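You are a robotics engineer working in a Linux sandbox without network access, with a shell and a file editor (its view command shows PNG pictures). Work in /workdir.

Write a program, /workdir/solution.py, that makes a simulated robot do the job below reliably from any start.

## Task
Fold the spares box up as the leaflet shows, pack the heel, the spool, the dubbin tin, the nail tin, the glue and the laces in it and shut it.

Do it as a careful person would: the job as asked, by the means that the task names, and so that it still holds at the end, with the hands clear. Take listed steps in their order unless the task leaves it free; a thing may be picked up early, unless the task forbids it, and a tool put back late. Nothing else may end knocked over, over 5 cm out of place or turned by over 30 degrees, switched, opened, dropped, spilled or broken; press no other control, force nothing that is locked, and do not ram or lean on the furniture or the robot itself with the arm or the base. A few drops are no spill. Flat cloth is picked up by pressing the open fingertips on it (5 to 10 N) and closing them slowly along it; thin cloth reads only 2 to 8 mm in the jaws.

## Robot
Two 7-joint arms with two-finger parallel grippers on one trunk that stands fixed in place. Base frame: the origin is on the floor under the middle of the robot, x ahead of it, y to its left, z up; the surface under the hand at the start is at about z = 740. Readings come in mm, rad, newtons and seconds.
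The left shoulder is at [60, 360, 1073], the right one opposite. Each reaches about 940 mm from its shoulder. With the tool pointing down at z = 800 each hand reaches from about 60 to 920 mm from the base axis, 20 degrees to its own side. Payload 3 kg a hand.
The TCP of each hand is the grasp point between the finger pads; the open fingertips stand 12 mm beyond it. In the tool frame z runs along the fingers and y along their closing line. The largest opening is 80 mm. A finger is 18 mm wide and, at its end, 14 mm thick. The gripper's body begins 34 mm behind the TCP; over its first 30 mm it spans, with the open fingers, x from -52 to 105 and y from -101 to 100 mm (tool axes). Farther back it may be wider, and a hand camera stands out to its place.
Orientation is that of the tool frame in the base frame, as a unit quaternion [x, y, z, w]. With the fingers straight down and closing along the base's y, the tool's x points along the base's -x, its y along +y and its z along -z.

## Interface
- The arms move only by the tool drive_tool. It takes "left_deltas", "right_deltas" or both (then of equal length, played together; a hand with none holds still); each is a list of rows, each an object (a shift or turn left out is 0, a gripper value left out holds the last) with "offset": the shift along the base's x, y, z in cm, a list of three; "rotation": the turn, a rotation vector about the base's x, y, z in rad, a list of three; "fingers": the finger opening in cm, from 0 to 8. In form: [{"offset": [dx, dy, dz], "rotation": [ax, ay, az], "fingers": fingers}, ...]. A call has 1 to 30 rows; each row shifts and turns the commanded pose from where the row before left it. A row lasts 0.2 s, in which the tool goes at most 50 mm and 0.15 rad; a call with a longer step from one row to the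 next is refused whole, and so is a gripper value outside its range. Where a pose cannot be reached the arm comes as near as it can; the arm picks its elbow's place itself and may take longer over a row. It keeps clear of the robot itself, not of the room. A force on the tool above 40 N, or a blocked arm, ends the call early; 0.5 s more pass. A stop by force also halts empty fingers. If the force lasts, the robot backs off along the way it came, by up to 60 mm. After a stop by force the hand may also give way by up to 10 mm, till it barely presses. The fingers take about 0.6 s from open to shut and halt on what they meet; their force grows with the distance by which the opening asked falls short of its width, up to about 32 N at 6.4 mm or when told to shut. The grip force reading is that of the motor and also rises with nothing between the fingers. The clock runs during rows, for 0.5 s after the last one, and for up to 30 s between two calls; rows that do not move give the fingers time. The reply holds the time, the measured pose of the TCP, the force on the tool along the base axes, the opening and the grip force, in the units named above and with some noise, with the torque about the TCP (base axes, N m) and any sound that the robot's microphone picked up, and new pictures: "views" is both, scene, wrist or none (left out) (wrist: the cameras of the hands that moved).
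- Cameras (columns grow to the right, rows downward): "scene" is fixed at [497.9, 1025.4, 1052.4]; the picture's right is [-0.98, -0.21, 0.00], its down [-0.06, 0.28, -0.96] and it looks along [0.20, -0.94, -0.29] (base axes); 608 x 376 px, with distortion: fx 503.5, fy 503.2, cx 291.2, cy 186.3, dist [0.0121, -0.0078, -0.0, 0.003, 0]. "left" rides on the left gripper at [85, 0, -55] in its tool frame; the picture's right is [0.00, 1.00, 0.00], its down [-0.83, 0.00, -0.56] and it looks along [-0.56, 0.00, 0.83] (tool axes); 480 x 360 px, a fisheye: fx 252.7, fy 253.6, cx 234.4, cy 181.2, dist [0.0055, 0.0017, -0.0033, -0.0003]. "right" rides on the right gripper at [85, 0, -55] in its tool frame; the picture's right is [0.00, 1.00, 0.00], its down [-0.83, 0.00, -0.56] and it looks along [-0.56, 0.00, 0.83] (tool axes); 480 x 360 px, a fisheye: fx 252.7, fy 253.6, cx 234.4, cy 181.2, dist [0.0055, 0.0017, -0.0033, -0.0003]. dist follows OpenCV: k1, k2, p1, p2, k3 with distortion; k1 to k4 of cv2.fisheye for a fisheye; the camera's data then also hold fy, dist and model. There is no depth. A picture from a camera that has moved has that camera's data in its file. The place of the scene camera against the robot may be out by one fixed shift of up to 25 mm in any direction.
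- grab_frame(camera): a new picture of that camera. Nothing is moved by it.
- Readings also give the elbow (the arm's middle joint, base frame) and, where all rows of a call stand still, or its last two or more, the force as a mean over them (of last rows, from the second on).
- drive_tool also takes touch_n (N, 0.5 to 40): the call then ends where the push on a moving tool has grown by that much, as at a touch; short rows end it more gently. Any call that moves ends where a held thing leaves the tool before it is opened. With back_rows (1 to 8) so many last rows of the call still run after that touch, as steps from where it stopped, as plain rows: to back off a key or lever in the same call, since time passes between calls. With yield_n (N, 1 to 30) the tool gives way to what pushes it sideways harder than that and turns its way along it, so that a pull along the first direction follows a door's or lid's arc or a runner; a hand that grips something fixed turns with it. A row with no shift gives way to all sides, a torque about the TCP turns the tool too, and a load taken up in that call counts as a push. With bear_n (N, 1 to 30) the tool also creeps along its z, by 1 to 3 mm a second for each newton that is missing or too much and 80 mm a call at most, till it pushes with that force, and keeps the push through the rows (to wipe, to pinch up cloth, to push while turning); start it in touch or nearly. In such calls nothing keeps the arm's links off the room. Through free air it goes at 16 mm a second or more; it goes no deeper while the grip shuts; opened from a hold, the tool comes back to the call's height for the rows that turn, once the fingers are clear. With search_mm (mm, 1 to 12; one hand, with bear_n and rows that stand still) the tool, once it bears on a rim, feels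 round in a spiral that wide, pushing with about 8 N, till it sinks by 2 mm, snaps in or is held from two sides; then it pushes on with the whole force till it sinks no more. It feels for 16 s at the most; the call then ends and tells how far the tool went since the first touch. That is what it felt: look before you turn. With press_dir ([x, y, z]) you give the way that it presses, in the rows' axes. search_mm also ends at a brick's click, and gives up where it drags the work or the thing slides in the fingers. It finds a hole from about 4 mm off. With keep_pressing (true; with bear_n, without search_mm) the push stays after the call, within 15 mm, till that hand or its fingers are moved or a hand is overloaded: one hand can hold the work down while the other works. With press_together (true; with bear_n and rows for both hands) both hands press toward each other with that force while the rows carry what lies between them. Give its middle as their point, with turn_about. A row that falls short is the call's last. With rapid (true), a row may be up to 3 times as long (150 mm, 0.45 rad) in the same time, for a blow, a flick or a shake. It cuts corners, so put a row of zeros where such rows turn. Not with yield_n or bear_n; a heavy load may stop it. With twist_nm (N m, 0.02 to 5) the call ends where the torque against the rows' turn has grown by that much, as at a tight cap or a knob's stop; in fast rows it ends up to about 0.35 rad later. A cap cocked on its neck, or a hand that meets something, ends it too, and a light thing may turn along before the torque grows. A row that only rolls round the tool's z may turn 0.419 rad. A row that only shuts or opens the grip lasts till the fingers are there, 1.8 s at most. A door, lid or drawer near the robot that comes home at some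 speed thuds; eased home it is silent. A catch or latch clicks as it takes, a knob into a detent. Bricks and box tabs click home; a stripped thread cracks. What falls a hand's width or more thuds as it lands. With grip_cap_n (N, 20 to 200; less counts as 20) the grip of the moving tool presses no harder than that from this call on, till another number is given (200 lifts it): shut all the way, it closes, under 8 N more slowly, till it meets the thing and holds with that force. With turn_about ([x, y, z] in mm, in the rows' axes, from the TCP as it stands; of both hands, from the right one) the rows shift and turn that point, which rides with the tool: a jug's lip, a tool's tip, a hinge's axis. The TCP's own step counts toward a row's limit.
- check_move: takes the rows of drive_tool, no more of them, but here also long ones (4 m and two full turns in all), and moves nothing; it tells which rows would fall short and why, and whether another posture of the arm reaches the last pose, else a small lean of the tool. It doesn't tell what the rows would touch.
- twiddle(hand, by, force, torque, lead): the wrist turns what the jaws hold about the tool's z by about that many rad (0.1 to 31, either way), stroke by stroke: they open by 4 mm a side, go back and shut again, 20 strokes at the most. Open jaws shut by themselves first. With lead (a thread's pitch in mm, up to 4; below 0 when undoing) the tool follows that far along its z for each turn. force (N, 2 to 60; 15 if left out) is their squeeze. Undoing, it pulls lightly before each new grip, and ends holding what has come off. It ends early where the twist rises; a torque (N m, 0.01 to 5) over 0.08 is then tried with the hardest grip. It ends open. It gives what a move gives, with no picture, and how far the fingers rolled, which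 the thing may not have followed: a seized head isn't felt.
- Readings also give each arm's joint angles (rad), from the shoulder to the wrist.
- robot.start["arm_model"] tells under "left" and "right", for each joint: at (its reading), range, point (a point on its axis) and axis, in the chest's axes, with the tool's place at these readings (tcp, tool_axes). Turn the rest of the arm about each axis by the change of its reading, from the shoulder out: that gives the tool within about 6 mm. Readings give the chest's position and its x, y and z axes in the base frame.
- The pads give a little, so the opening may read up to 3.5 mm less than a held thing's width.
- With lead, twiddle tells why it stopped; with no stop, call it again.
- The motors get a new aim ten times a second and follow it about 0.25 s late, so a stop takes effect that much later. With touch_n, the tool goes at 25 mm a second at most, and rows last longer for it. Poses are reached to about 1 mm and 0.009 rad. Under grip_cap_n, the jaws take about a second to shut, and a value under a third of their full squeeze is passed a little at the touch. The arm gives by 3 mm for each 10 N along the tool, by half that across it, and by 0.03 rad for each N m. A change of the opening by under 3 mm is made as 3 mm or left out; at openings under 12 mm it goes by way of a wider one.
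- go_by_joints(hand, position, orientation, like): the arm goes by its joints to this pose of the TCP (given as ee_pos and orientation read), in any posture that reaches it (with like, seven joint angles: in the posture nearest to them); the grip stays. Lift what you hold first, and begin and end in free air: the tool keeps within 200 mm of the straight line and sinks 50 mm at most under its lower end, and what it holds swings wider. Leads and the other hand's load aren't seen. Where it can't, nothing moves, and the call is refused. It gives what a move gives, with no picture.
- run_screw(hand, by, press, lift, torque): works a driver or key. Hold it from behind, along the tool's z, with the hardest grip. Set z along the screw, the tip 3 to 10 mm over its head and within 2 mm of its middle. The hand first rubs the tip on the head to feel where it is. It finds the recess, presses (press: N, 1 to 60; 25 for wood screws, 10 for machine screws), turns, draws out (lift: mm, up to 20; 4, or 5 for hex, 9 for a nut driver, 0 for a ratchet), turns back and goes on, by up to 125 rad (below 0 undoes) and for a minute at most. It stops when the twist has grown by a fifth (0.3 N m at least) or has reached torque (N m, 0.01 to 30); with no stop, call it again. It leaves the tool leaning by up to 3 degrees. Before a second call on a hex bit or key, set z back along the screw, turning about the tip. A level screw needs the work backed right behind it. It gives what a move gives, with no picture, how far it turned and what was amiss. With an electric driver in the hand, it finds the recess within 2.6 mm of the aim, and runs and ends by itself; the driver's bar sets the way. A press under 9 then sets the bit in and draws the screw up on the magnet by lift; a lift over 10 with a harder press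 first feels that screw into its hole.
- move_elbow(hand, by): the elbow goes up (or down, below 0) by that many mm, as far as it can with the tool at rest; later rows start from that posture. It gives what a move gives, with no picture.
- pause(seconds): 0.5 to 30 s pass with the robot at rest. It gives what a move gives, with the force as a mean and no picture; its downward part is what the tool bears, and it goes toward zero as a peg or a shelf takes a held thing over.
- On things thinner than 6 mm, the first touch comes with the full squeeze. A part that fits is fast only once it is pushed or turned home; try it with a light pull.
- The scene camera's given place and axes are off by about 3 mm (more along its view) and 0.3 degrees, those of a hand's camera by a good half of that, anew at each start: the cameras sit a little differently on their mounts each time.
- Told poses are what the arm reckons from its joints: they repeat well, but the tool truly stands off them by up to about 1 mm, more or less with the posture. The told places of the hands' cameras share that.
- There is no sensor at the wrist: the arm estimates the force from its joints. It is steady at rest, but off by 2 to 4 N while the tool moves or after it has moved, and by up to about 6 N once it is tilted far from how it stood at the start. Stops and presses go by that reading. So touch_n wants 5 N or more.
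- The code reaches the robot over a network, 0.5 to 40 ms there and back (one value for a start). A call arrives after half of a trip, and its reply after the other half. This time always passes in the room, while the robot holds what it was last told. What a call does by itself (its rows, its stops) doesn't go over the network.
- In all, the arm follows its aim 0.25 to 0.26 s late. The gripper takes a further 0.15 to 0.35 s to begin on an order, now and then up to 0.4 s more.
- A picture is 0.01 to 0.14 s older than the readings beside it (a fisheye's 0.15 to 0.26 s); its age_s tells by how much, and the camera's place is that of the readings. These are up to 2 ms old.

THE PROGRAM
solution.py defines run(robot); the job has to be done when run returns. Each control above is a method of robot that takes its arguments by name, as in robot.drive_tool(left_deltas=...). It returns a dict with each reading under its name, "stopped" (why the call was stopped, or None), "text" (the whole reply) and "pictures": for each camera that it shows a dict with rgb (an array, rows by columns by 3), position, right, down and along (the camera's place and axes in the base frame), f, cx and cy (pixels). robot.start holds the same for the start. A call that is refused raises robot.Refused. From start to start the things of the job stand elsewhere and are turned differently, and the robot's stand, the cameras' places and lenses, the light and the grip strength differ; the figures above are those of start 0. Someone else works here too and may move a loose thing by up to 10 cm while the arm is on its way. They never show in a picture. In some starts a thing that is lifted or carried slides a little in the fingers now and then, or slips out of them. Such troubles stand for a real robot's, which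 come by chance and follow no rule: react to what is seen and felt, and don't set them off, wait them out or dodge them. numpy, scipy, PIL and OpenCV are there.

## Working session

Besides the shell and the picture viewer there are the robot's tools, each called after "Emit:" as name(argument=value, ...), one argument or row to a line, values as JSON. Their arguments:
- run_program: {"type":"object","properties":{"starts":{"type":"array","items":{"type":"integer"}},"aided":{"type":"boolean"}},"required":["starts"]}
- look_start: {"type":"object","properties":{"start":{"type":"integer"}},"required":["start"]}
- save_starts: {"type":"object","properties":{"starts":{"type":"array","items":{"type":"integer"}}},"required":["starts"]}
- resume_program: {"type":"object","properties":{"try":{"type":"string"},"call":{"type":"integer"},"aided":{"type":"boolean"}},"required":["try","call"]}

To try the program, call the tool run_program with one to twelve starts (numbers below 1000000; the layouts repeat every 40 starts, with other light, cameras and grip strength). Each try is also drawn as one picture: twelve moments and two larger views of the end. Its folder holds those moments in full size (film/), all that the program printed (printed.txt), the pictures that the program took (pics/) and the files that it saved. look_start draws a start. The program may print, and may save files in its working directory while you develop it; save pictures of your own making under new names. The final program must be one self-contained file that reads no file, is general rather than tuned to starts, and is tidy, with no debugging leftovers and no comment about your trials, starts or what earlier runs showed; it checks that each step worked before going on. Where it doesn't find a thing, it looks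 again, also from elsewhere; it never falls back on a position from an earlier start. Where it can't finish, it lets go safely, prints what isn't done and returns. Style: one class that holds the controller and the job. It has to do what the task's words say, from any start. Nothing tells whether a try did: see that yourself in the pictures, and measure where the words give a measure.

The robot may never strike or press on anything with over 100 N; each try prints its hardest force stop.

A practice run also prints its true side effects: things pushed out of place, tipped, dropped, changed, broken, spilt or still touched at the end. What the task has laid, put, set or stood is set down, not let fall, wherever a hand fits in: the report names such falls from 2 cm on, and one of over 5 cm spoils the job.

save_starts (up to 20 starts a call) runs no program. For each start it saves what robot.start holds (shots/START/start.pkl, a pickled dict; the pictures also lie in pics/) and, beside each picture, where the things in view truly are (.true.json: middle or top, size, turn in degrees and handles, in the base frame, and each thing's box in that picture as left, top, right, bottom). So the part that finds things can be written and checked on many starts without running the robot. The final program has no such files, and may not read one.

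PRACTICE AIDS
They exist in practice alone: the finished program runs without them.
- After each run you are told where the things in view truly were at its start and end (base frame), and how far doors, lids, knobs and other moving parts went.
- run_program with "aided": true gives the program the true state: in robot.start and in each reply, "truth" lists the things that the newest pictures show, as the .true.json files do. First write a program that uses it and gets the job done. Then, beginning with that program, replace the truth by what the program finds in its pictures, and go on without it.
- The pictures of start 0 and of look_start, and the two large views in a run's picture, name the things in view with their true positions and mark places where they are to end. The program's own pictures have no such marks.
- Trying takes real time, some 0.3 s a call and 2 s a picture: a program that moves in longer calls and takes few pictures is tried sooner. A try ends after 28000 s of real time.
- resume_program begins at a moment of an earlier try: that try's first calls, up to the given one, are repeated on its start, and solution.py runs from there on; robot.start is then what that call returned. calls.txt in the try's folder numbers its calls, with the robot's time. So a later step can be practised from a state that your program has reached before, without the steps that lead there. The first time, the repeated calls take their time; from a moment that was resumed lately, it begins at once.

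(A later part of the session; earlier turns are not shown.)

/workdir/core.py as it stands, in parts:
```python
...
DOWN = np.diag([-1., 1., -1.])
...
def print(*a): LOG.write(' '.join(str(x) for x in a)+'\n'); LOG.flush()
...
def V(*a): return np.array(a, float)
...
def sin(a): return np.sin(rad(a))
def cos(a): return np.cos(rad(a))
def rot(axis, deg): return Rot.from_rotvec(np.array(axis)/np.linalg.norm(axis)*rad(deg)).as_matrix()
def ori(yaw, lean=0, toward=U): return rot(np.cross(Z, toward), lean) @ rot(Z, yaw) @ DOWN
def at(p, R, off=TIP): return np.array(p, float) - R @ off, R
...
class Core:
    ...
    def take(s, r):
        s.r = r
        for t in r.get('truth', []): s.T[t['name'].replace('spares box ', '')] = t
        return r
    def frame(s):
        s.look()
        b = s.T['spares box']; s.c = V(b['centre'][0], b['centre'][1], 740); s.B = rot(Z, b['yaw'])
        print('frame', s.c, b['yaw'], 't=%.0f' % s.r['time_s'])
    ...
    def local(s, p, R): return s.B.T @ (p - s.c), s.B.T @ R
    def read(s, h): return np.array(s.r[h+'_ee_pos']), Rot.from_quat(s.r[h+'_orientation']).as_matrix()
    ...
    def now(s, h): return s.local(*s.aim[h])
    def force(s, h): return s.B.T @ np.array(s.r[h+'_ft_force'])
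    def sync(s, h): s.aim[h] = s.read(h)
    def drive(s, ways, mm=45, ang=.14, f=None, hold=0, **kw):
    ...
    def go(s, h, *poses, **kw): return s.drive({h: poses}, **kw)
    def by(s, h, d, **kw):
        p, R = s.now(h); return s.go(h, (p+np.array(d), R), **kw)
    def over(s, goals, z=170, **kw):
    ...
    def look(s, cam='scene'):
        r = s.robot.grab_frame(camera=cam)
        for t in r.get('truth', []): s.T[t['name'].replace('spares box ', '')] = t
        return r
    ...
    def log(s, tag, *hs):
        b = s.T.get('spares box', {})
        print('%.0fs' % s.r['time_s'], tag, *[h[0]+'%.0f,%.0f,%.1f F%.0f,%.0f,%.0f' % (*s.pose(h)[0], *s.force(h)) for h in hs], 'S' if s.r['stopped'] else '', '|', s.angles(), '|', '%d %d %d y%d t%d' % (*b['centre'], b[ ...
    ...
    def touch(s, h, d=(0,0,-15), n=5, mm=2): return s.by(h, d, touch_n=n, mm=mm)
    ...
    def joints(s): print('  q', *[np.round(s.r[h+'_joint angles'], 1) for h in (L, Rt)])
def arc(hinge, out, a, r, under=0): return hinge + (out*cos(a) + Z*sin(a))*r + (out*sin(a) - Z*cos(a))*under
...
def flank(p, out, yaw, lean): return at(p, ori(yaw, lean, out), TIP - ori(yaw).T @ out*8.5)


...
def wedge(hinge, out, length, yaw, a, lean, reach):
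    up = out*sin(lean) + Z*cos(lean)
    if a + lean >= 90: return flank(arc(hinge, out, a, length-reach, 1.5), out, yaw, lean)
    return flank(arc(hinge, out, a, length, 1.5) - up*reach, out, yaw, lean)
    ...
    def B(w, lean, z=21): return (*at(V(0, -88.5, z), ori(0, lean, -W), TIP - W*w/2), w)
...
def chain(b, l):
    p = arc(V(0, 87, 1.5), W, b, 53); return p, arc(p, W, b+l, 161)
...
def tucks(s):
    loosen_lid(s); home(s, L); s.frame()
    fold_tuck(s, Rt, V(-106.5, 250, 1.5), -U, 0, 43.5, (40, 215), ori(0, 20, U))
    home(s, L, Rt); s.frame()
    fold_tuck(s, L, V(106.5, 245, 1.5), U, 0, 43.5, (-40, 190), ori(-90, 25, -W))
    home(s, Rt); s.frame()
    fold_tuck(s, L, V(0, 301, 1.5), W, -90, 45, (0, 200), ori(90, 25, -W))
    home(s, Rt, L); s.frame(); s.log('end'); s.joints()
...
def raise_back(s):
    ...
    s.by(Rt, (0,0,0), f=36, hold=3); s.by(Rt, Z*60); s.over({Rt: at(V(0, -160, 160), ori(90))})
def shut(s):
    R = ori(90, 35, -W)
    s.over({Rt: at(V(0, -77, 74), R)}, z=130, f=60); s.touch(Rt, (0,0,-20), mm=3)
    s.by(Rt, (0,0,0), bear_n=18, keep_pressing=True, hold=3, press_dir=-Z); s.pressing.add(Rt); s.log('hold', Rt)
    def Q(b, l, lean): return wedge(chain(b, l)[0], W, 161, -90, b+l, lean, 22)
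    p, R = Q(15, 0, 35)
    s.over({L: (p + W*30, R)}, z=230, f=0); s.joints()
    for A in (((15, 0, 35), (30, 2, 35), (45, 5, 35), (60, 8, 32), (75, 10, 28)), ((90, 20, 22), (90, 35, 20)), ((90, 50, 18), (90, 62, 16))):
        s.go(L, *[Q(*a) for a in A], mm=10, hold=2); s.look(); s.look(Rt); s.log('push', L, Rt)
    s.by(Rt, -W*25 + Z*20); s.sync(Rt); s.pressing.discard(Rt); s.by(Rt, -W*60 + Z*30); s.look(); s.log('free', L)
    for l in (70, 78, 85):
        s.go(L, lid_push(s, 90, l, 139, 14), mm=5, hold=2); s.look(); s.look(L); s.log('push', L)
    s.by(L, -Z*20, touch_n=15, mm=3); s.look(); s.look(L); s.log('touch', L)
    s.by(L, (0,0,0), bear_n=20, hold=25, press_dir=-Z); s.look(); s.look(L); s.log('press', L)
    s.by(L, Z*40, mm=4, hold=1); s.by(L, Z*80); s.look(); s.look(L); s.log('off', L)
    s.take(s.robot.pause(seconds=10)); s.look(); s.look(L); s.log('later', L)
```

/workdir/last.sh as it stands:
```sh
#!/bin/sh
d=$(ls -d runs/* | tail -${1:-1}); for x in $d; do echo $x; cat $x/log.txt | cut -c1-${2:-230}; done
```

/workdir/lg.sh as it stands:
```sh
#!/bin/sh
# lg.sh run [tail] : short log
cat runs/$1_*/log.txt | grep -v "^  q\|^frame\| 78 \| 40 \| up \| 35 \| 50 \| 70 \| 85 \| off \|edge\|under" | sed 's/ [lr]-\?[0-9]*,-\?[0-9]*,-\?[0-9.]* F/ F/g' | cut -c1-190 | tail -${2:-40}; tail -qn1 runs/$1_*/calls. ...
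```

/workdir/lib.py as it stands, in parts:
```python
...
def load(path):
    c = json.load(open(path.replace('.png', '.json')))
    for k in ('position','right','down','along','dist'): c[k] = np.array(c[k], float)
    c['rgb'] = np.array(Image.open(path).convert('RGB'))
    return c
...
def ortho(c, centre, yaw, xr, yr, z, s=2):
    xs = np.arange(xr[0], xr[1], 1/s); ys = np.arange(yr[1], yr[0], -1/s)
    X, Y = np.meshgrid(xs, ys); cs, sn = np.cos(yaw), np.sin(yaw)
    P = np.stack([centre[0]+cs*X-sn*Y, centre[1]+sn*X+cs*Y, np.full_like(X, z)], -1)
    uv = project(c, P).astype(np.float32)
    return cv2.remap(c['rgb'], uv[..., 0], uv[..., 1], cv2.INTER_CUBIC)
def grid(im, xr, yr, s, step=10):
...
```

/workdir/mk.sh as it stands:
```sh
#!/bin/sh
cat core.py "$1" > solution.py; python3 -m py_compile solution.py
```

Emit:
resume_program(
  try="048_start30",
  call=284,
  aided=true,
)

```text
start 30: the program ran to its end; ended at 512 s after 40 calls; force stops 0; side effects: spares box lid is still touched; picture: runs/049_start30/film.png
truly, at the start (base frame, mm): spares box middle [512.0, 126.0, 741.0], turned 11.0 degrees; heel middle [706.0, -129.0, 748.0], turned -102.0 degrees; spares box inside top [512.0, 127.0, 743.0], turned 11.0 degrees; spool middle [673.0, -286.0, 751.0], turned -104.0 degrees; dubbin tin middle [553.0, -304.0, 748.0], turned 21.0 degrees; nail tin middle [582.0, -145.0, 748.0], turned -157.0 degrees; glue middle [404.0, -170.0, 749.0], turned -44.0 degrees; laces middle [547.0, -221.0, 749.0], turned -9.0 degrees; spares box right side middle [648.0, 152.0, 741.0], turned to 0.0 degrees (shut 90.0, open 0.0); spares box back wall middle [491.0, 237.0, 741.0], turned to -0.0 degrees (shut 90.0, open 0.0); spares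 box right back ear middle [627.0, 262.0, 741.0], turned to 0.0 degrees (shut 90.0, open 0.0); spares box front wall middle [534.0, 15.0, 741.0], turned to -0.0 degrees (shut 90.0, open 0.0); spares box right front ear middle [669.0, 41.0, 741.0], turned to -0.0 degrees (shut 90.0, open 0.0); spares box wall top middle [539.0, -15.0, 741.0], turned to -0.0 degrees (shut 90.0, open 0.0); spares box left side middle [377.0, 100.0, 741.0], turned to 0.0 degrees (shut 90.0, open 0.0); spares box inner wall middle [545.0, -44.0, 741.0], turned to -0.0 degrees (shut 90.0, open 0.0)
truly, at the end (base frame, mm): spares box middle [526.0, -17.0, 741.0], turned 0.0 degrees; heel middle [706.0, -129.0, 748.0], turned -102.0 degrees; dubbin tin middle [553.0, -304.0, 748.0], turned 21.0 degrees; nail tin middle [582.0, -145.0, 748.0], turned -157.0 degrees; glue middle [404.0, -170.0, 749.0], turned -44.0 degrees; laces middle [547.0, -221.0, 749.0], turned -9.0 degrees; spares box lid flap middle [526.0, -57.0, 883.0], turned to 97.1 degrees (shut 90.0, open 0.0); spares box lid middle [526.0, 17.0, 848.0], turned to 57.9 degrees (shut 90.0, open 0.0); spares box wall top middle [526.0, -100.0, 795.0], turned to 80.2 degrees (shut 90.0, open 0.0); spares box front wall middle [526.0, -104.0, 768.0], turned to 89.5 degrees (shut 90.0, open 0.0); spares box inner wall middle [526.0, -97.0, 770.0], turned to 98.9 degrees (shut 90.0, open 0.0); spares box right lid wing middle [631.0, 1.0, 834.0], turned to 94.4 degrees (shut 90.0, open 0.0); spares box left lid wing middle [420.0, 0.0, 834.0], turned to 92.8 degrees (shut 90.0, open 0.0); spares box right side middle [638.0, -17.0, 768.0], turned to 88.8 degrees (shut 90.0, open 0.0); spares box left side middle [414.0, -17.0,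 768.0], turned to 88.8 degrees (shut 90.0, open 0.0); spares box back wall middle [526.0, 74.0, 768.0], turned to 80.9 degrees (shut 90.0, open 0.0)
truly, parts that move: spares box right side turns from 90 (shut) to 0 (open) degrees: 0 at the start, 0 to 89.7 on the way, 88.8 at the end; spares box back wall turns from 90 (shut) to 0 (open) degrees: -0 at the start, -0 to 90.6 on the way, 80.9 at the end; spares box right back ear turns from 90 (shut) to 0 (open) degrees: 0 at the start, 0 to 94.4 on the way, 88.9 at the end; spares box front wall turns from 90 (shut) to 0 (open) degrees: -0 at the start, -0 to 89.9 on the way, 89.5 at the end; spares box right front ear turns from 90 (shut) to 0 (open) degrees: -0 at the start, -0 to 90.3 on the way, 89.9 at the end; spares box wall top turns from 90 (shut) to 0 (open) degrees: -0 at the start, -0 to 80.9 on the way, 80.2 at the end; spares box left side turns from 90 (shut) to 0 (open) degrees: 0 at the start, 0 to 89.7 on the way, 88.8 at the end; spares box inner wall turns from 90 (shut) to 0 (open) degrees: -0 at the start, -0 to 99.6 on the way, 98.9 at the end
```

```bash
cd /workdir && ./last.sh 1 170
```

```text
runs/049_start30
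frame [526.  -4. 740.] 0.0 t=462
468s hold r0,-84,71.7 F-5,-2,18  | LLW=95 Ld=6 LFl=97 RLW=96 | 527 -4 741 y0 t0 
  q [-0.5  0.5  0.4  2.4  0.8  0.6 -2.4] [ 0.   0.5  0.4  2.3  1.1  0.4 -2.2]
477s push l-0,127,197.6 F1,-1,-2 r0,-84,71.7 F-4,-2,17  | LLW=95 Ld=10 LFl=97 RLW=96 | 527 -4 742 y0 t0 
480s push l-1,20,177.6 F-1,0,-2 r1,-84,71.7 F-4,-2,17  | LLW=95 Ld=34 LFl=97 RLW=96 | 527 -4 742 y0 t1 
483s push l-0,-24,130.0 F-1,-0,-2 r1,-84,71.7 F-4,-2,17  | LLW=94 Ld=62 LFl=97 RLW=96 | 527 -4 741 y0 t0 
485s free l0,-24,129.9 F1,-0,-1  | BW=91 LLW=94 Ld=60 LFl=97 RLW=96 | 526 -10 741 y0 t0 
487s push l1,-32,112.7 F-0,1,-0  | BW=91 LLW=94 Ld=68 LFl=97 RLW=96 | 526 -12 741 y0 t0 
489s push l0,-38,94.2 F-1,0,0  | BW=91 LLW=94 Ld=77 LFl=97 RLW=96 | 526 -13 741 y0 t0 
490s push l0,-40,77.7 F0,0,-1  | BW=91 LLW=94 Ld=86 LFl=97 RLW=96 | 526 -13 741 y0 t0 
492s touch l-0,-40,65.6 F-1,-1,0 S | BW=91 LLW=94 Ld=92 LFl=97 RLW=96 | 526 -13 741 y0 t0 
498s press l0,-41,64.9 F-7,4,20  | BW=91 LLW=94 Ld=92 LFl=98 RLW=96 | 526 -13 741 y0 t0 
502s off l0,-41,175.5 F-0,-1,-2  | BW=81 LLW=94 Ld=58 LFl=97 RLW=96 | 526 -17 741 y0 t0 
512s later l-0,-41,175.5 F-0,-1,-2  | BW=81 LLW=93 Ld=58 LFl=97 RLW=94 | 526 -17 741 y0 t0 
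```

```bash
cd /workdir
python3 - <<'E'
import json,glob,numpy as np,cv2
from lib import *
T=json.load(open('shots/30/pics/000_right.true.json'))
T=T if isinstance(T,list) else T.get('things',T)
for t in T:
    if 'spares' not in t['name']: print({k:v for k,v in t.items() if k!='box'})
T=json.load(open('shots/30/pics/000_left.true.json')); T=T if isinstance(T,list) else T.get('things',T)
b=[t for t in T if t['name']=='spares box'][0]
c=load('shots/30/pics/000_left.png')
im=ortho(c,b['centre'],np.radians(b['yaw']),(60,180),(110,360),743,3)
cv2.imwrite('v/a.png',grid(im,(60,180),(110,360),3)[...,::-1])
E
```

```text
{'name': 'heel', 'centre': [706.0, -129.0, 748.0], 'size': [53.0, 50.0, 16.0], 'yaw': -102.0, 'tilt': 0, 'foot_top_z': [740.0, 756.0]}
{'name': 'spool', 'centre': [673.0, -286.0, 751.0], 'size': [36.0, 36.0, 22.0], 'yaw': -104.0, 'tilt': 0, 'foot_top_z': [740.0, 762.0]}
{'name': 'dubbin tin', 'centre': [553.0, -304.0, 748.0], 'size': [47.0, 47.0, 17.0], 'yaw': 21.0, 'tilt': 0, 'foot_top_z': [740.0, 757.0]}
{'name': 'nail tin', 'centre': [582.0, -145.0, 748.0], 'size': [47.0, 47.0, 17.0], 'yaw': -157.0, 'tilt': 0, 'foot_top_z': [740.0, 757.0]}
{'name': 'glue', 'centre': [404.0, -170.0, 749.0], 'size': [60.0, 30.0, 18.0], 'yaw': -44.0, 'tilt': 0, 'foot_top_z': [740.0, 758.0]}
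{'name': 'laces', 'centre': [547.0, -221.0, 749.0], 'size': [60.0, 30.0, 18.0], 'yaw': -9.0, 'tilt': 0, 'foot_top_z': [740.0, 758.0]}
```

View /workdir/v/a.png

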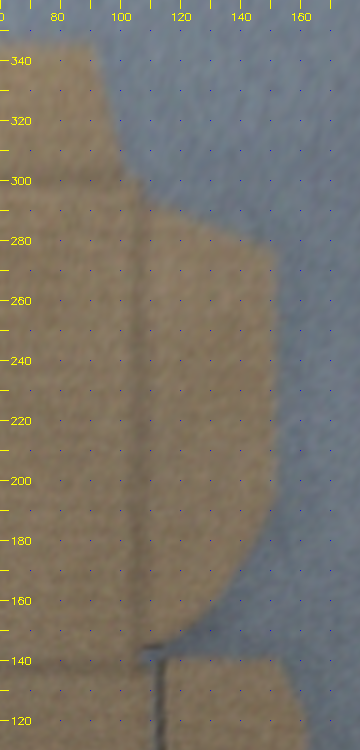

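```bash
cd /workdir && python3 - <<'E'
t=open('core.py').read()
t=t.replace("43.5, (40, 215), ori(0, 20, U))","43.5, (40, 215), ori(0, 20, U), to=108)").replace("43.5, (-40, 190), ori(-90, 25, -W))","43.5, (-40, 190), ori(-90, 25, -W), to=108)")
a=t.index("def shut(s):")
t=t[:a]+'''PLACES = {'heel': (0, 42, 90, 50), 'glue': (-62, 40, 90, 30), 'laces': (62, 40, 90, 30), 'dubbin tin': (-50, -33, 90, 47), 'nail tin': (50, -33, 90, 47), 'spool': (0, -22, 0, 36)}
def pack(s):
    h = Rt; byaw = np.degrees(np.arctan2(s.B[1, 0], s.B[0, 0]))
    for name, (u, v, yaw, w) in PLACES.items():
        t = s.T[name]; p = s.local(np.array(t['centre'], float), DOWN)[0]; p[2] = 20
        y = (t['yaw'] - byaw) % 180 if name in ('heel', 'glue', 'laces') else 90
        s.over({h: (p, ori(y))}, z=125, f=w+16); s.by(h, (0,0,0), f=0, hold=4, grip_cap_n=22); f0 = s.force(h)
        s.by(h, Z*105, hold=2); print(name, 'w%.1f' % s.r['right_width'], s.force(h)-f0)
        s.over({h: (V(u, v, 32), ori(yaw))}, z=125); s.by(h, -Z*9, mm=3, touch_n=6); s.by(h, (0,0,0), f=w+7, hold=2); s.by(h, Z*100); s.look(h)
        print('  at', s.local(np.array(s.T[name]['centre'], float), DOWN)[0], s.T[name]['tilt'])
    s.by(h, (0,0,0), grip_cap_n=200)
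def straddle(h, th, u1, gam=35, w=56, r=135, off=0):
    sg = 1 if h == L else -1; R0 = ori(-90*sg, np.interp(th, [10, 62], [8, 30]), W)
    R = rot(R0[:, 0]*np.sign(R0[1, 0]), sg*gam) @ R0; y = np.sign(R[0, 1])*sg
    inward = -W*sin(th) - Z*cos(th)
    c = max((V(x, -y*(w/2+e), 12) for x in (-8.5, 8.5) for e in (0, 11)), key=lambda q: R @ q @ inward)
    p = arc(V(0, 87, 54.5), W, 180-th, r, 1.5+off) - R @ c
    p[0] += sg*u1 - (p + R @ V(0, y*w/2, 12))[0]
    return p, R, w
def shut(s):
    R = ori(90, 35, -W)
    s.over({Rt: at(V(0, -77, 74), R)}, z=130, f=60); s.touch(Rt, (0,0,-20), mm=3)
    s.by(Rt, (0,0,0), bear_n=18, keep_pressing=True, hold=3, press_dir=-Z); s.pressing.add(Rt); s.log('hold', Rt)
    def Q(b, l, lean): return wedge(chain(b, l)[0], W, 161, -90, b+l, lean, 24)
    p, R = Q(15, 0, 35)
    s.over({L: (p + W*30, R)}, z=230, f=0)
    s.go(L, *[Q(*a) for a in ((15, 0, 35), (30, 2, 35), (45, 5, 35), (60, 8, 32), (75, 10, 30), (90, 15, 30), (90, 26, 30))], mm=12); s.look(); s.look(Rt); s.log('push', L, Rt)
    s.go(L, straddle(L, 64, 28, 0), straddle(L, 64, 136, 0), straddle(L, 64, 136), mm=12, hold=2); s.look(); s.log('straddle', L)
    s.by(Rt, -W*25 + Z*20); s.sync(Rt); s.pressing.discard(Rt); s.by(Rt, -W*50 + Z*30); s.look(); s.log('free', L)
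    p, R, w = straddle(Rt, 64, 140, off=35)
    s.go(Rt, (V(p[0], -150, p[2]+40), ori(90)), (V(p[0], -80, p[2]+50), R, w), (p + Z*40, R), (p, R)); s.go(Rt, straddle(Rt, 64, 136), mm=10); s.look(); s.log('both', L, Rt); s.joints()
    for A in (((64, 120), (63, 105)), ((56, 105), (48, 105)), ((40, 105), (32, 105)), ((30, 116),)):
        s.drive({h: [straddle(h, *a) for a in A] for h in (L, Rt)}, mm=5, hold=2); s.look(); s.look(Rt); s.log('in %d' % A[-1][0], L, Rt)
    p, R, w = straddle(Rt, 30, 135, off=40); s.go(Rt, (p, R), (p + Z*60 - U*20, R)); s.go(Rt, (V(-120, -200, 200), ori(90)))
    s.go(L, straddle(L, 30, 110, 0), straddle(L, 30, 28, 0), mm=10, hold=2); s.look(); s.log('centre', L)
    for th in (20, 12, 4):
        s.go(L, straddle(L, th, 28, 0), mm=5, hold=2); s.look(); s.look(L); s.log('push', L)
    s.by(L, -Z*20, touch_n=15, mm=3); s.look(); s.look(L); s.log('touch', L)
    s.by(L, (0,0,0), bear_n=20, hold=25, press_dir=-Z); s.look(); s.look(L); s.log('press', L)
    s.by(L, Z*40, mm=4, hold=1); s.by(L, Z*140); s.look(); s.look(L); s.log('off', L)
    for k in range(3): s.take(s.robot.pause(seconds=10)); s.look(); s.look(L); s.log('later', L)
'''
open('core.py','w').write(t)
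E
cat > e12.py <<'E'
def run(robot):
    s = Core(robot); s.frame(); s.show = 'back wall|lid'
    try:
        tucks(s); raise_back(s); s.frame(); pack(s); s.frame(); shut(s)
    except Stop: pass
E
./mk.sh e12.py; python3 - <<'E'
import os; os.chdir('/tmp')
exec(open('/workdir/core.py').read())
for h in (L,Rt):
    p,R,w=straddle(h,64,105); print(p,R[:,2], [p+R@V(0,y*28,12) for y in (1,-1)], p+R@V(0,0,-200))
E
```

```text
(no output)
```

Emit:
resume_program(
  try="047_start30",
  call=170,
  aided=true,
)

```text
start 30: the program ran to its end; ended at 636 s after 224 calls; force stops 0; side effects: spares box lid is still touched; picture: runs/050_start30/film.png
truly, at the start (base frame, mm): spares box middle [512.0, 126.0, 741.0], turned 11.0 degrees; heel middle [706.0, -129.0, 748.0], turned -102.0 degrees; spares box inside top [512.0, 127.0, 743.0], turned 11.0 degrees; spool middle [673.0, -286.0, 751.0], turned -104.0 degrees; dubbin tin middle [553.0, -304.0, 748.0], turned 21.0 degrees; nail tin middle [582.0, -145.0, 748.0], turned -157.0 degrees; glue middle [404.0, -170.0, 749.0], turned -44.0 degrees; laces middle [547.0, -221.0, 749.0], turned -9.0 degrees; spares box right side middle [648.0, 152.0, 741.0], turned to 0.0 degrees (shut 90.0, open 0.0); spares box back wall middle [491.0, 237.0, 741.0], turned to -0.0 degrees (shut 90.0, open 0.0); spares box right back ear middle [627.0, 262.0, 741.0], turned to 0.0 degrees (shut 90.0, open 0.0); spares box front wall middle [534.0, 15.0, 741.0], turned to -0.0 degrees (shut 90.0, open 0.0); spares box right front ear middle [669.0, 41.0, 741.0], turned to -0.0 degrees (shut 90.0, open 0.0); spares box wall top middle [539.0, -15.0, 741.0], turned to -0.0 degrees (shut 90.0, open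 0.0); spares box left side middle [377.0, 100.0, 741.0], turned to 0.0 degrees (shut 90.0, open 0.0); spares box inner wall middle [545.0, -44.0, 741.0], turned to -0.0 degrees (shut 90.0, open 0.0)
truly, at the end (base frame, mm): spares box middle [393.0, -191.0, 741.0], turned 3.0 degrees; heel middle [392.0, -147.0, 751.0], turned -87.0 degrees; spares box inside top [393.0, -190.0, 743.0], turned 3.0 degrees; spool middle [641.0, -272.0, 751.0], turned -130.0 degrees; dubbin tin middle [348.0, -226.0, 751.0], turned 25.0 degrees; nail tin middle [449.0, -217.0, 751.0], turned -149.0 degrees; glue middle [329.0, -151.0, 752.0], turned -87.0 degrees; laces middle [455.0, -145.0, 752.0], turned -87.0 degrees; spares box right lid wing middle [506.0, -90.0, 878.0], turned to 58.0 degrees (shut 90.0, open 0.0); spares box lid flap middle [388.0, -93.0, 952.0], turned to 100.0 degrees (shut 90.0, open 0.0); spares box lid middle [387.0, -79.0, 873.0], turned to 14.3 degrees (shut 90.0, open 0.0); spares box wall top middle [397.0, -275.0, 795.0], turned to 79.8 degrees (shut 90.0, open 0.0); spares box right back ear middle [471.0, -106.0, 769.0], turned to 94.2 degrees (shut 90.0, open 0.0); spares box left lid wing middle [268.0, -101.0, 878.0], turned to 52.3 degrees (shut 90.0, open 0.0); spares box inner wall middle [397.0, -271.0, 770.0], turned to 99.3 degrees (shut 90.0, open 0.0); spares box front wall middle [397.0, -278.0, 768.0], turned to 89.6 degrees (shut 90.0, open 0.0)
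truly, parts that move: spares box right side turns from 90 (shut) to 0 (open) degrees: 0 at the start, 0 to 91.4 on the way, 88.6 at the end; spares box back wall turns from 90 (shut) to 0 (open) degrees: -0 at the start, -0 to 90.6 on the way, 72.6 at the end; spares box right back ear turns from 90 (shut) to 0 (open) degrees: 0 at the start, 0 to 96.7 on the way, 94.2 at the end; spares box front wall turns from 90 (shut) to 0 (open) degrees: -0 at the start, -0 to 90.5 on the way, 89.6 at the end; spares box right front ear turns from 90 (shut) to 0 (open) degrees: -0 at the start, -0 to 91.9 on the way, 89.6 at the end; spares box wall top turns from 90 (shut) to 0 (open) degrees: -0 at the start, -0 to 98.5 on the way, 79.8 at the end; spares box left side turns from 90 (shut) to 0 (open) degrees: 0 at the start, 0 to 92 on the way, 88.6 at the end; spares box inner wall turns from 90 (shut) to 0 (open) degrees: -0 at the start, -0 to 108.6 on the way, 99.3 at the end
```

```bash
cd /workdir && ./lg.sh 050 70 | grep -v "lift\|tilted\|down\|dragged\|held"
```

```text
290s pinch w9.2 F0,-2,1  |  | 521 112 742 y1 t0 
322s rest  | LFl=1 | 523 2 742 y1 t0 
346s 108 F-8,-2,2  | BW=15 LLW=94 LFl=1 RLW=2 | 526 4 764 y0 t15 
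354s rest  | BW=15 LLW=54 LFl=1 RLW=2 | 526 4 764 y0 t15 
377s 108 F5,-0,-1  | BW=14 LLW=54 LFl=1 RLW=102 | 525 2 763 y0 t14 
384s rest  | BW=14 LLW=54 LFl=1 RLW=58 | 525 2 763 y0 t14 
408s 172 F-3,4,4  | BW=14 LLW=54 LFl=171 RLW=58 | 526 2 763 y0 t14 
416s rest  | BW=14 LLW=54 LFl=100 RLW=58 | 526 2 763 y0 t14 
421s end  | BW=14 LLW=54 Ld=-1 LFl=100 RLW=58 | 526 -2 741 y0 t0 
431s pinch w9.2 F-2,-1,1  | BW=14 LLW=54 Ld=-1 LFl=100 RLW=58 | 526 -2 742 y0 t0 
455s rest  | BW=48 LLW=53 Ld=6 LFl=100 RLW=58 | 527 -2 742 y0 t0 
heel w47.8 [-0.2  0.2 -1.3]
  at [ 1. 42. 11.] 0
glue w29.0 [-0.9  1.1 -1.9]
  at [-61.  41.  12.] 0
laces w29.0 [ 1.   0.9 -0.3]
  at [63. 40. 12.] 0
dubbin tin w45.8 [ 0.   1.4 -1.6]
  at [-50. -34.  11.] 0
nail tin w45.8 [ 0.7 -1.1 -2.2]
  at [ 50. -33.  11.] 0
spool w35.2 [ 0.  -0.3 -0.1]
  at [ 114. -270.   11.] 0
550s hold F-3,-4,17  | BW=40 LLW=53 Ld=6 LFl=100 RLW=58 | 527 -2 741 y0 t0 
560s push F-0,2,-0 F-4,-4,18  | BW=91 LLW=53 Ld=26 LFl=100 RLW=58 | 527 -2 742 y0 t0 
564s straddle F0,-1,-2  | BW=91 LLW=53 Ld=26 LFl=100 RLW=58 | 527 -2 741 y0 t0 
566s free F0,-0,-2  | BW=88 LLW=53 Ld=18 LFl=100 RLW=58 | 524 -20 741 y-7 t0 
571s both F0,-1,-2 F-1,3,1  | BW=91 LLW=53 Ld=22 LFl=100 RLW=58 | 524 -20 741 y-7 t0 
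574s in 63 F6,-1,-3 F-7,1,0  | BW=90 LLW=54 Ld=18 LFl=100 RLW=58 | 528 -49 741 y0 t0 
576s in 48 F4,0,-2 F-5,1,0  | BW=90 LLW=54 Ld=17 LFl=100 RLW=58 | 528 -83 741 y0 t0 
579s in 32 F1,-1,-4 F-2,0,2  | BW=88 LLW=53 Ld=17 LFl=100 RLW=58 | 528 -119 741 y-1 t0 
580s in 30 F-0,-1,-3 F-1,-1,1  | BW=86 LLW=52 Ld=17 LFl=100 RLW=58 | 528 -120 741 y-2 t0 
587s centre F0,-1,-2  | BW=69 LLW=52 Ld=14 LFl=100 RLW=58 | 407 -175 741 y9 t0 
589s push F1,1,-2  | BW=70 LLW=52 Ld=15 LFl=100 RLW=64 | 404 -176 741 y10 t0 
590s push F-1,0,-1  | BW=71 LLW=52 Ld=14 LFl=100 RLW=65 | 402 -178 742 y10 t0 
592s push F0,-0,-1  | BW=76 LLW=52 Ld=15 LFl=100 RLW=65 | 397 -183 741 y8 t0 
594s touch F-0,0,0  | BW=74 LLW=52 Ld=15 LFl=100 RLW=63 | 395 -185 741 y7 t0 
600s press F-5,6,19  | BW=75 LLW=52 Ld=15 LFl=100 RLW=58 | 393 -187 741 y6 t0 
615s later F-0,-2,-2  | BW=73 LLW=52 Ld=14 LFl=100 RLW=58 | 393 -191 741 y3 t0 
625s later F-0,-1,-2  | BW=73 LLW=52 Ld=14 LFl=100 RLW=58 | 393 -191 741 y3 t0 
636s later F0,-2,-2  | BW=73 LLW=52 Ld=14 LFl=100 RLW=58 | 393 -191 741 y3 t0 
394 635.8 s grab_frame
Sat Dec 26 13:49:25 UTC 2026
```

```bash
cd /workdir && grep -n "STOP" runs/050_start30/log.txt; awk '$2>540 && $2<549' runs/050_start30/calls.txt
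python3 - <<'E'
t=open('core.py').read()
a=t.index("def straddle(")
t=t[:a]+'''def straddle(h, th, u1, w, gam, psi, r=130, b=90):
    sg = 1 if h == L else -1
    along, inward = -W*cos(th) + Z*sin(th), -W*sin(th) - Z*cos(th)
    y = sg*U*cos(gam) + inward*sin(gam); z = -along*cos(psi) + (inward*cos(gam) - sg*U*sin(gam))*sin(psi)
    R = np.column_stack([np.cross(y, z), y, z])
    c = max((V(x, -w/2-e, 12) for x in (-8.5, 8.5) for e in (0, 11)), key=lambda q: R @ q @ inward)
    p = chain(b, 0)[0] + along*r - inward*1.5 - R @ c
    p[0] = sg*(u1 - min(sg*(R @ V(x, w/2, 12))[0] for x in (-8.5, 8.5)))
    return p, R, w
def shut(s):
    H = (L, Rt)
    def wait(h, b, l):
        p, R, w = straddle(h, 97, 141, 66, 40, 22, 133, 75)
        return p + chain(b, l)[1] - chain(75, 8)[1], R, w
    for h in H:
        p, R, w = wait(h, 18, 0); print(h, p, R[:, 0], R[:, 2])
        s.over({h: (V(p[0], p[1]+30, 260), ori(-110 if h == L else 110))}, z=260, f=w); s.go(h, (p + W*25, R))
    s.joints()
    s.drive({h: [wait(h, *a) for a in ((18, 0), (35, 4), (50, 6), (62, 7), (75, 8))] for h in H}, mm=12, hold=2); s.look(); s.look(Rt); s.log('up', L, Rt)
    for A in (((95, 130, 57, 45, 25, 130, 77), (92, 117, 48, 50, 28, 130, 80), (90, 104, 40, 55, 30, 130, 82)),
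              ((80, 104, 40, 55, 35, 130, 88), (70, 104, 40, 55, 40)), ((60, 104, 40, 55, 45), (50, 104, 42, 52, 52)), ((42, 104, 46, 45, 58), (34, 104, 50, 40, 64)),
              ((30, 122, 56, 35, 70), (20, 122, 56, 35, 75)), ((10, 122, 56, 35, 80), (3, 122, 56, 35, 82)), ((-1.5, 122, 56, 35, 82),)):
        s.drive({h: [straddle(h, *a) for a in A] for h in H}, mm=5, ang=.06, hold=2); s.look(); s.look(Rt); s.log('in %d' % A[-1][0], L, Rt)
    s.joints(); s.take(s.robot.pause(seconds=5)); s.look(); s.log('pressed', L, Rt)
    s.drive({h: [straddle(h, 15, 125, 56, 35, 82)] for h in H}, mm=3, hold=2); s.look(); s.log('eased')
    s.drive({h: [(s.now(h)[0] + Z*110 + U*40*g, s.now(h)[1])] for h, g in ((L, 1), (Rt, -1))}); s.look(); s.look(L); s.log('off', L)
    for k in range(3): s.take(s.robot.pause(seconds=10)); s.look(); s.look(L); s.log('later', L)
'''
open('core.py','w').write(t)
E
cat > e12.py <<'E'
def run(robot):
    s = Core(robot); s.frame(); s.show = 'back wall|lid'
    try:
        shut(s)
    except Stop: pass
E
./mk.sh e12.py; python3 - <<'E'
import os; os.chdir('/tmp')
exec(open('/workdir/core.py').read())
for a in ((97, 141, 66, 40, 22, 133, 75),(90, 104, 40, 55, 30, 130, 82),(50, 104, 42, 52, 52),(-1.5, 122, 56, 35, 82)):
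  for h in (L,Rt):
    p,R,w=straddle(h,*a); print(h,'x',R[:,0],'z',R[:,2], 'f1,f2',*[p+R@V(0,y*w/2,12) for y in (1,-1)], 'wrist',p+R@V(0,0,-200),'ends',*[p+R@V(0,y*101,-34) for y in (1,-1)])
E
```

```text
64:  STOP stopped in row 7 (right hand): the held thing left the tool; the commanded pose is now the measured one
329 540.7 s drive_tool
330 542.2 s drive_tool
331 543.3 s drive_tool
332 543.3 s grab_frame
333 544.0 s drive_tool
334 544.0 s grab_frame
335 547.5 s drive_tool
```

```bash
cat /tmp/log.txt
```

```text
left x [ 0.6  0.7 -0.5] z [-0.2 -0.4 -0.9] f1,f2 [146.1  81.9 185.8] [ 95.5 124.  180.6] wrist [171.8 187.3 370.9] ends [209.2  56.8 231.8] [ 54.5 185.7 216. ]
right x [ 0.6 -0.7  0.5] z [ 0.2 -0.4 -0.9] f1,f2 [-146.1   81.9  185.8] [-95.5 124.  180.6] wrist [-171.8  187.3  370.9] ends [-209.2   56.8  231.8] [-54.5 185.7 216. ]
left x [ 0.7  0.5 -0.5] z [-0.4 -0.3 -0.9] f1,f2 [110.   67.3 179.7] [ 87.1 100.1 179.7] wrist [185.4 144.5 363.3] ends [175.3  14.2 219.6] [ 59.5 179.6 219.6]
right x [ 0.7 -0.5  0.5] z [ 0.4 -0.3 -0.9] f1,f2 [-110.    67.3  179.7] [-87.1 100.1 179.7] wrist [-185.4  144.5  363.3] ends [-175.3   14.2  219.6] [-59.5 179.6 219.6]
left x [ 0.5  0.8 -0.4] z [-0.6  0.  -0.8] f1,f2 [108.1 -14.  130.7] [ 82.3  11.4 152. ] wrist [226.8  -6.4 307.4] ends [185.9 -63.4 126.2] [ 61.6  58.5 228.6]
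right x [ 0.5 -0.8  0.4] z [ 0.6  0.  -0.8] f1,f2 [-108.1  -14.   130.7] [-82.3  11.4 152. ] wrist [-226.8   -6.4  307.4] ends [-185.9  -63.4  126.2] [-61.6  58.5 228.6]
left x [0.1 1.  0.1] z [-0.6  0.2 -0.8] f1,f2 [122.7 -33.8  21.7] [ 76.8 -34.6  53.8] wrist [220.2 -68.2 208.9] ends [208.6 -40.   17. ] [ 43.1 -43.1 132.8]
right x [ 0.1 -1.  -0.1] z [ 0.6  0.2 -0.8] f1,f2 [-122.7  -33.8   21.7] [-76.8 -34.6  53.8] wrist [-220.2  -68.2  208.9] ends [-208.6  -40.    17. ] [-43.1 -43.1 132.8]
```

Emit:
resume_program(
  try="050_start30",
  call=334,
  aided=true,
)

```text
start 30: the program ran to its end; ended at 581 s after 24 calls; force stops 0; side effects: spares box lid is still touched; spare dubbin was dropped, not set down; dubbin tin was let fall 7 cm into its place; picture: runs/051_start30/film.png
truly, at the start (base frame, mm): spares box middle [512.0, 126.0, 741.0], turned 11.0 degrees; heel middle [706.0, -129.0, 748.0], turned -102.0 degrees; spares box inside top [512.0, 127.0, 743.0], turned 11.0 degrees; spool middle [673.0, -286.0, 751.0], turned -104.0 degrees; dubbin tin middle [553.0, -304.0, 748.0], turned 21.0 degrees; nail tin middle [582.0, -145.0, 748.0], turned -157.0 degrees; glue middle [404.0, -170.0, 749.0], turned -44.0 degrees; laces middle [547.0, -221.0, 749.0], turned -9.0 degrees; spares box right side middle [648.0, 152.0, 741.0], turned to 0.0 degrees (shut 90.0, open 0.0); spares box back wall middle [491.0, 237.0, 741.0], turned to -0.0 degrees (shut 90.0, open 0.0); spares box right back ear middle [627.0, 262.0, 741.0], turned to 0.0 degrees (shut 90.0, open 0.0); spares box front wall middle [534.0, 15.0, 741.0], turned to -0.0 degrees (shut 90.0, open 0.0); spares box right front ear middle [669.0, 41.0, 741.0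], turned to -0.0 degrees (shut 90.0, open 0.0); spares box wall top middle [539.0, -15.0, 741.0], turned to -0.0 degrees (shut 90.0, open 0.0); spares box left side middle [377.0, 100.0, 741.0], turned to 0.0 degrees (shut 90.0, open 0.0); spares box inner wall middle [545.0, -44.0, 741.0], turned to -0.0 degrees (shut 90.0, open 0.0)
truly, at the end (base frame, mm): spares box middle [546.0, -63.0, 741.0], turned -24.0 degrees; heel middle [563.0, -22.0, 751.0], turned -113.0 degrees; dubbin tin middle [462.0, -59.0, 752.0], turned -1.0 degrees; nail tin middle [554.0, -192.0, 748.0], turned -120.0 degrees; spares box left lid wing middle [430.0, -10.0, 808.0], turned to 0.4 degrees (shut 90.0, open 0.0); spares box left side middle [443.0, -18.0, 768.0], turned to 88.4 degrees (shut 90.0, open 0.0); spares box right back ear middle [653.0, -29.0, 769.0], turned to 107.6 degrees (shut 90.0, open 0.0); spares box right lid wing middle [663.0, -113.0, 808.0], turned to 0.4 degrees (shut 90.0, open 0.0); spares box left front ear middle [437.0, -106.0, 769.0], turned to 89.9 degrees (shut 90.0, open 0.0); spares box lid middle [548.0, -58.0, 808.0], turned to 79.6 degrees (shut 90.0, open 0.0); spares box right side middle [649.0, -108.0, 768.0], turned to 88.4 degrees (shut 90.0, open 0.0); spares box back wall middle [581.0, 16.0, 768.0], turned to 91.1 degrees (shut 90.0, open 0.0); spares box left back ear middle [499.0, 39.0, 769.0], turned to 107.7 degrees (shut 90.0, open 0.0); spares box lid flap middle [516.0, -132.0, 799.0], turned to 100.1 degrees (shut 90.0, open 0.0); spares box wall top middle [512.0, -139.0, 795.0], turned to 78.1 degrees (shut 90.0, open 0.0); spares box inner wall middle [514.0, -136.0, 770.0], turned to 101.0 degrees (shut 90.0, open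 0.0)
truly, parts that move: spares box right side turns from 90 (shut) to 0 (open) degrees: 0 at the start, 0 to 89.5 on the way, 88.4 at the end; spares box back wall turns from 90 (shut) to 0 (open) degrees: -0 at the start, -0 to 91.2 on the way, 91.1 at the end; spares box right back ear turns from 90 (shut) to 0 (open) degrees: 0 at the start, 0 to 111.4 on the way, 107.6 at the end; spares box front wall turns from 90 (shut) to 0 (open) degrees: -0 at the start, -0 to 90.3 on the way, 89.5 at the end; spares box right front ear turns from 90 (shut) to 0 (open) degrees: -0 at the start, -0 to 90 on the way, 89.6 at the end; spares box wall top turns from 90 (shut) to 0 (open) degrees: -0 at the start, -0 to 80.7 on the way, 78.1 at the end; spares box left side turns from 90 (shut) to 0 (open) degrees: 0 at the start, 0 to 89.8 on the way, 88.4 at the end; spares box inner wall turns from 90 (shut) to 0 (open) degrees: -0 at the start, -0 to 101 on the way, 101 at the end
```

```bash
cd /workdir && ./last.sh 1 170
```

```text
runs/051_start30
frame [527.  -2. 740.] 0.0 t=549
left [123.7 277.9  49. ] [ 0.6  0.7 -0.5] [-0.2 -0.4 -0.9]
right [-123.7  277.9   49. ] [ 0.6 -0.7  0.5] [ 0.2 -0.4 -0.9]
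  q [-0.5  0.8  0.6  1.8  0.   0.9 -2.3] [ 1.2  1.4  0.1  0.5 -0.5  1.6 -1. ]
566s up l123,108,194.8 F0,-1,-2 r-124,108,194.6 F-1,1,-0  | BW=40 LLW=53 Ld=10 LFl=100 RLW=58 | 527 -3 741 y0 t0 
568s in 90 l103,88,190.7 F1,-0,-1 r-104,87,191.3 F-2,0,1  | BW=74 LLW=76 Ld=15 LFl=100 RLW=58 | 518 -29 741 y-15 t0 
571s in 70 l104,36,177.8 F0,-0,-1 r-106,36,181.1 F-4,2,8  | BW=88 LLW=87 Ld=18 LFl=100 RLW=58 | 512 -45 741 y-27 t0 
574s in 50 l102,-1,150.8 F2,-1,-1 r-105,1,155.7 F-5,1,10  | BW=91 LLW=79 Ld=35 LFl=100 RLW=58 | 533 -49 741 y-27 t0 
577s in 34 l94,-21,123.2 F2,-1,-1 r-96,-18,130.1 F-4,3,15  | BW=91 LLW=52 Ld=45 LFl=100 RLW=53 | 546 -60 741 y-25 t0 
580s in 20 l108,-32,97.8 F-3,1,6 r-108,-31,94.2 F-1,0,1  | BW=91 LLW=18 Ld=65 LFl=100 RLW=18 | 543 -62 741 y-24 t0 
  SHORT left 34 [0.412, 1.386, 0.407, 0.447, -0.093, 1.826, -1.122] []
```

View /workdir/runs/051_start30/film.png

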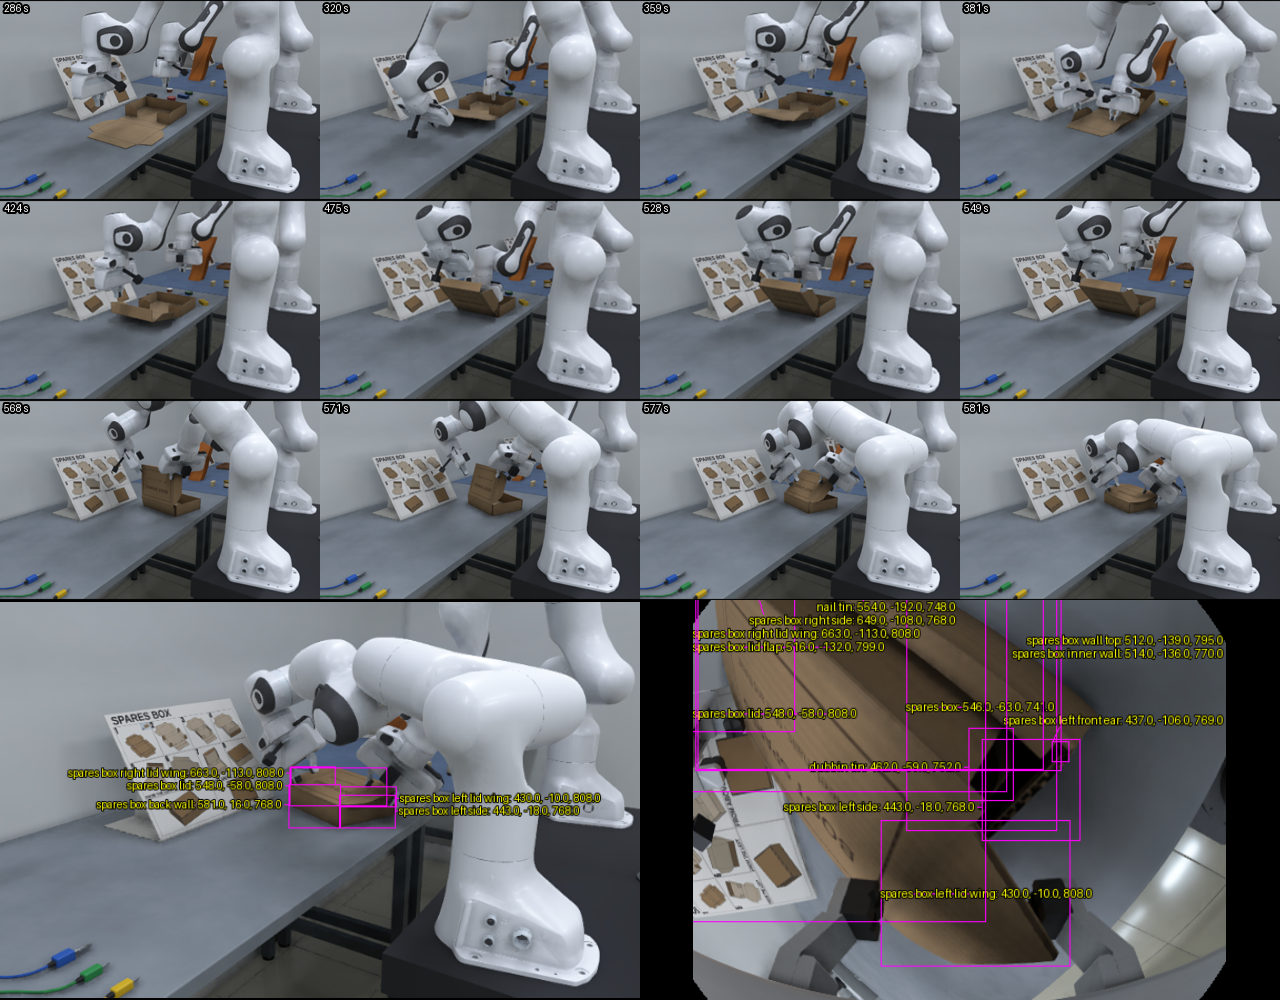

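```bash
cd /workdir
python3 - <<'E'
t=open('core.py').read()
t=t.replace("ori(0, 20, U), to=108)","ori(0, 20, U))").replace("ori(-90, 25, -W), to=108)","ori(-90, 25, -W))").replace("(0, 200), ori(90, 25, -W))","(0, 200), ori(90, 25, -W), to=105)")
a=t.index("def straddle(")
t=t[:a]+'''HINGE = V(0, 87, 54.5)
def on_lid(th, r, yaw, lean, w=0):
    R = ori(yaw, lean, W); inward = -W*sin(th) - Z*cos(th)
    c = max((V(x, -y, 12) for x in (-8.5, 8.5) for y in (w/2+11, w/2)), key=lambda q: R @ q @ inward) if yaw == 0 else max((V(x, y, 12) for x in (-8.5, 8.5) for y in (-11, 11)), key=lambda q: R @ q @ inward)
    p = arc(HINGE, W, 180-th, r, 1.5) - R @ c; p[0] = 0
    return p, R, w
def astride(th, gap=0):
    lean = np.interp(th, [0, 28], [28, 42])
    ws = np.arange(30, 80.1, .5); P = [on_lid(th, 60, 0, lean, w) for w in ws]
    return min(P, key=lambda q: abs((q[0] + q[1] @ V(0, q[2]/2, 12))[1] - 88.5 - gap))
def poke(th, a, d=30, lean=25): return flank(arc(arc(HINGE, W, 180-th, 161), W, 180-th+a, d, 1.5), -W, 90, lean)
def shut(s):
    s.over({Rt: at(V(0, -78, 76), ori(90, 50, -W))}, z=130, f=60); s.touch(Rt, (0,0,-20), mm=3)
    s.by(Rt, (0,0,0), bear_n=18, keep_pressing=True, hold=3, press_dir=-Z); s.pressing.add(Rt); s.log('hold', Rt)
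    def Q(b, l, lean, reach): return wedge(chain(b, l)[0], W, 161, -90, b+l, lean, reach)
    p, R = Q(11, 0, 40, 12)
    s.over({L: (p + W*30, R)}, z=230, f=0)
    s.go(L, *[Q(*a) for a in ((11, 0, 40, 12), (30, 2, 40, 12), (45, 5, 40, 14), (60, 8, 35, 20), (75, 10, 30, 24), (90, 18, 30, 24), (90, 30, 30, 24), (90, 42, 30, 24))], mm=12); s.look(); s.look(Rt); s.log('push', L, Rt)
    s.go(L, *[on_lid(46, 137, y, 30) for y in (-90, -60, -30, 0)], on_lid(38, 110, 0, 35, 30), astride(32, 8), astride(28, 6), astride(28), mm=8, hold=2); s.look(); s.look(Rt); s.log('astride', L); s.joints()
    s.by(Rt, -W*35 + Z*15); s.sync(Rt); s.pressing.discard(Rt); s.look(); s.look(Rt); s.log('free', L)
    p, R = poke(28, 40); s.go(Rt, (V(0, -135, p[2]), R), (p, R))
    for A in (((28, 55), (28, 70), (28, 85)), ((27, 101), (22, 101)), ((17, 101), (15, 101, 25), (13, 100, 20))):
        s.drive({L: [astride(a[0]) for a in A], Rt: [poke(*a) for a in A]}, mm=3, hold=2); s.look(); s.look(Rt); s.log('poke', L, Rt)
    s.by(Rt, -W*40 + Z*10, mm=10); s.look(); s.look(Rt); s.log('tucked', L)
    for th in (8, 3, -1, -4):
        s.go(L, astride(th), mm=3, hold=2); s.look(); s.look(Rt); s.log('push', L)
    s.take(s.robot.pause(seconds=4)); s.by(L, W*8 + Z*5, mm=3); s.by(L, W*10 + Z*20, mm=4, hold=2); s.look(); s.look(Rt); s.log('eased', L)
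    s.by(L, W*100 + Z*140); s.look(); s.look(Rt); s.log('off', L)
    for k in range(3): s.take(s.robot.pause(seconds=10)); s.look(); s.look(Rt); s.log('later')
'''
open('core.py','w').write(t)
E
cat > e12.py <<'E'
def run(robot):
    s = Core(robot); s.frame(); s.show = 'back wall|lid'
    try:
        tucks(s); shut(s)
    except Stop: pass
E
./mk.sh e12.py; python3 - <<'E'
import os; os.chdir('/tmp')
exec(open('/workdir/core.py').read())
for a in ((32,8),(28,6),(28,0),(13,0),(0,0),(-4,0)):
    p,R,w=astride(*a); print(a,w,*[p+R@V(0,y*w/2,12) for y in (-1,1)],'ends',*[p+R@V(0,y*101,-34) for y in (1,-1)])
for a in ((28,40),(28,101),(17,101),(13,100,20)): p,R=poke(*a); print(a,*[p+R@V(x,0,12) for x in (-8.5,8.5)])
E
cat /tmp/log.txt
```

```text
(32, 8) 80.0 [ 0.  36.9 87.6] [ 0.  96.4 34. ] ends [  0.  172.5  27.4] [  0.   22.4 162.6]
(28, 6) 80.0 [ 0.  34.7 84. ] [ 0.  94.2 30.5] ends [  0.  170.3  23.8] [  0.   20.2 159. ]
(28, 0) 72.5 [ 0.  34.7 84. ] [ 0.  88.6 35.5] ends [  0.  167.5  26.3] [  0.   17.4 161.5]
(13, 0) 72.5 [ 0.  28.9 69.5] [ 0.  88.6 28.4] ends [  0.  168.   29.6] [  0.    1.6 144. ]
(0, 0) 69.5 [ 0. 27. 56.] [ 0.  88.4 23.4] ends [  0.  168.5  32.9] [  0.   -9.9 127.7]
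(-4, 0) 69.5 [ 0.  27.  51.8] [ 0.  88.4 19.2] ends [  0.  168.5  28.7] [  0.   -9.9 123.5]
(28, 40) [  0.  -84.8 125.3] [  -0.  -100.2  118.1]
(28, 101) [  0.  -65.4 101.8] [ -0.  -80.8  94.6]
(17, 101) [  0.  -71.6  71.9] [ -0.  -87.   64.7]
(13, 100, 20) [  0.  -72.4  70.8] [ -0.  -87.8  63.6]
```

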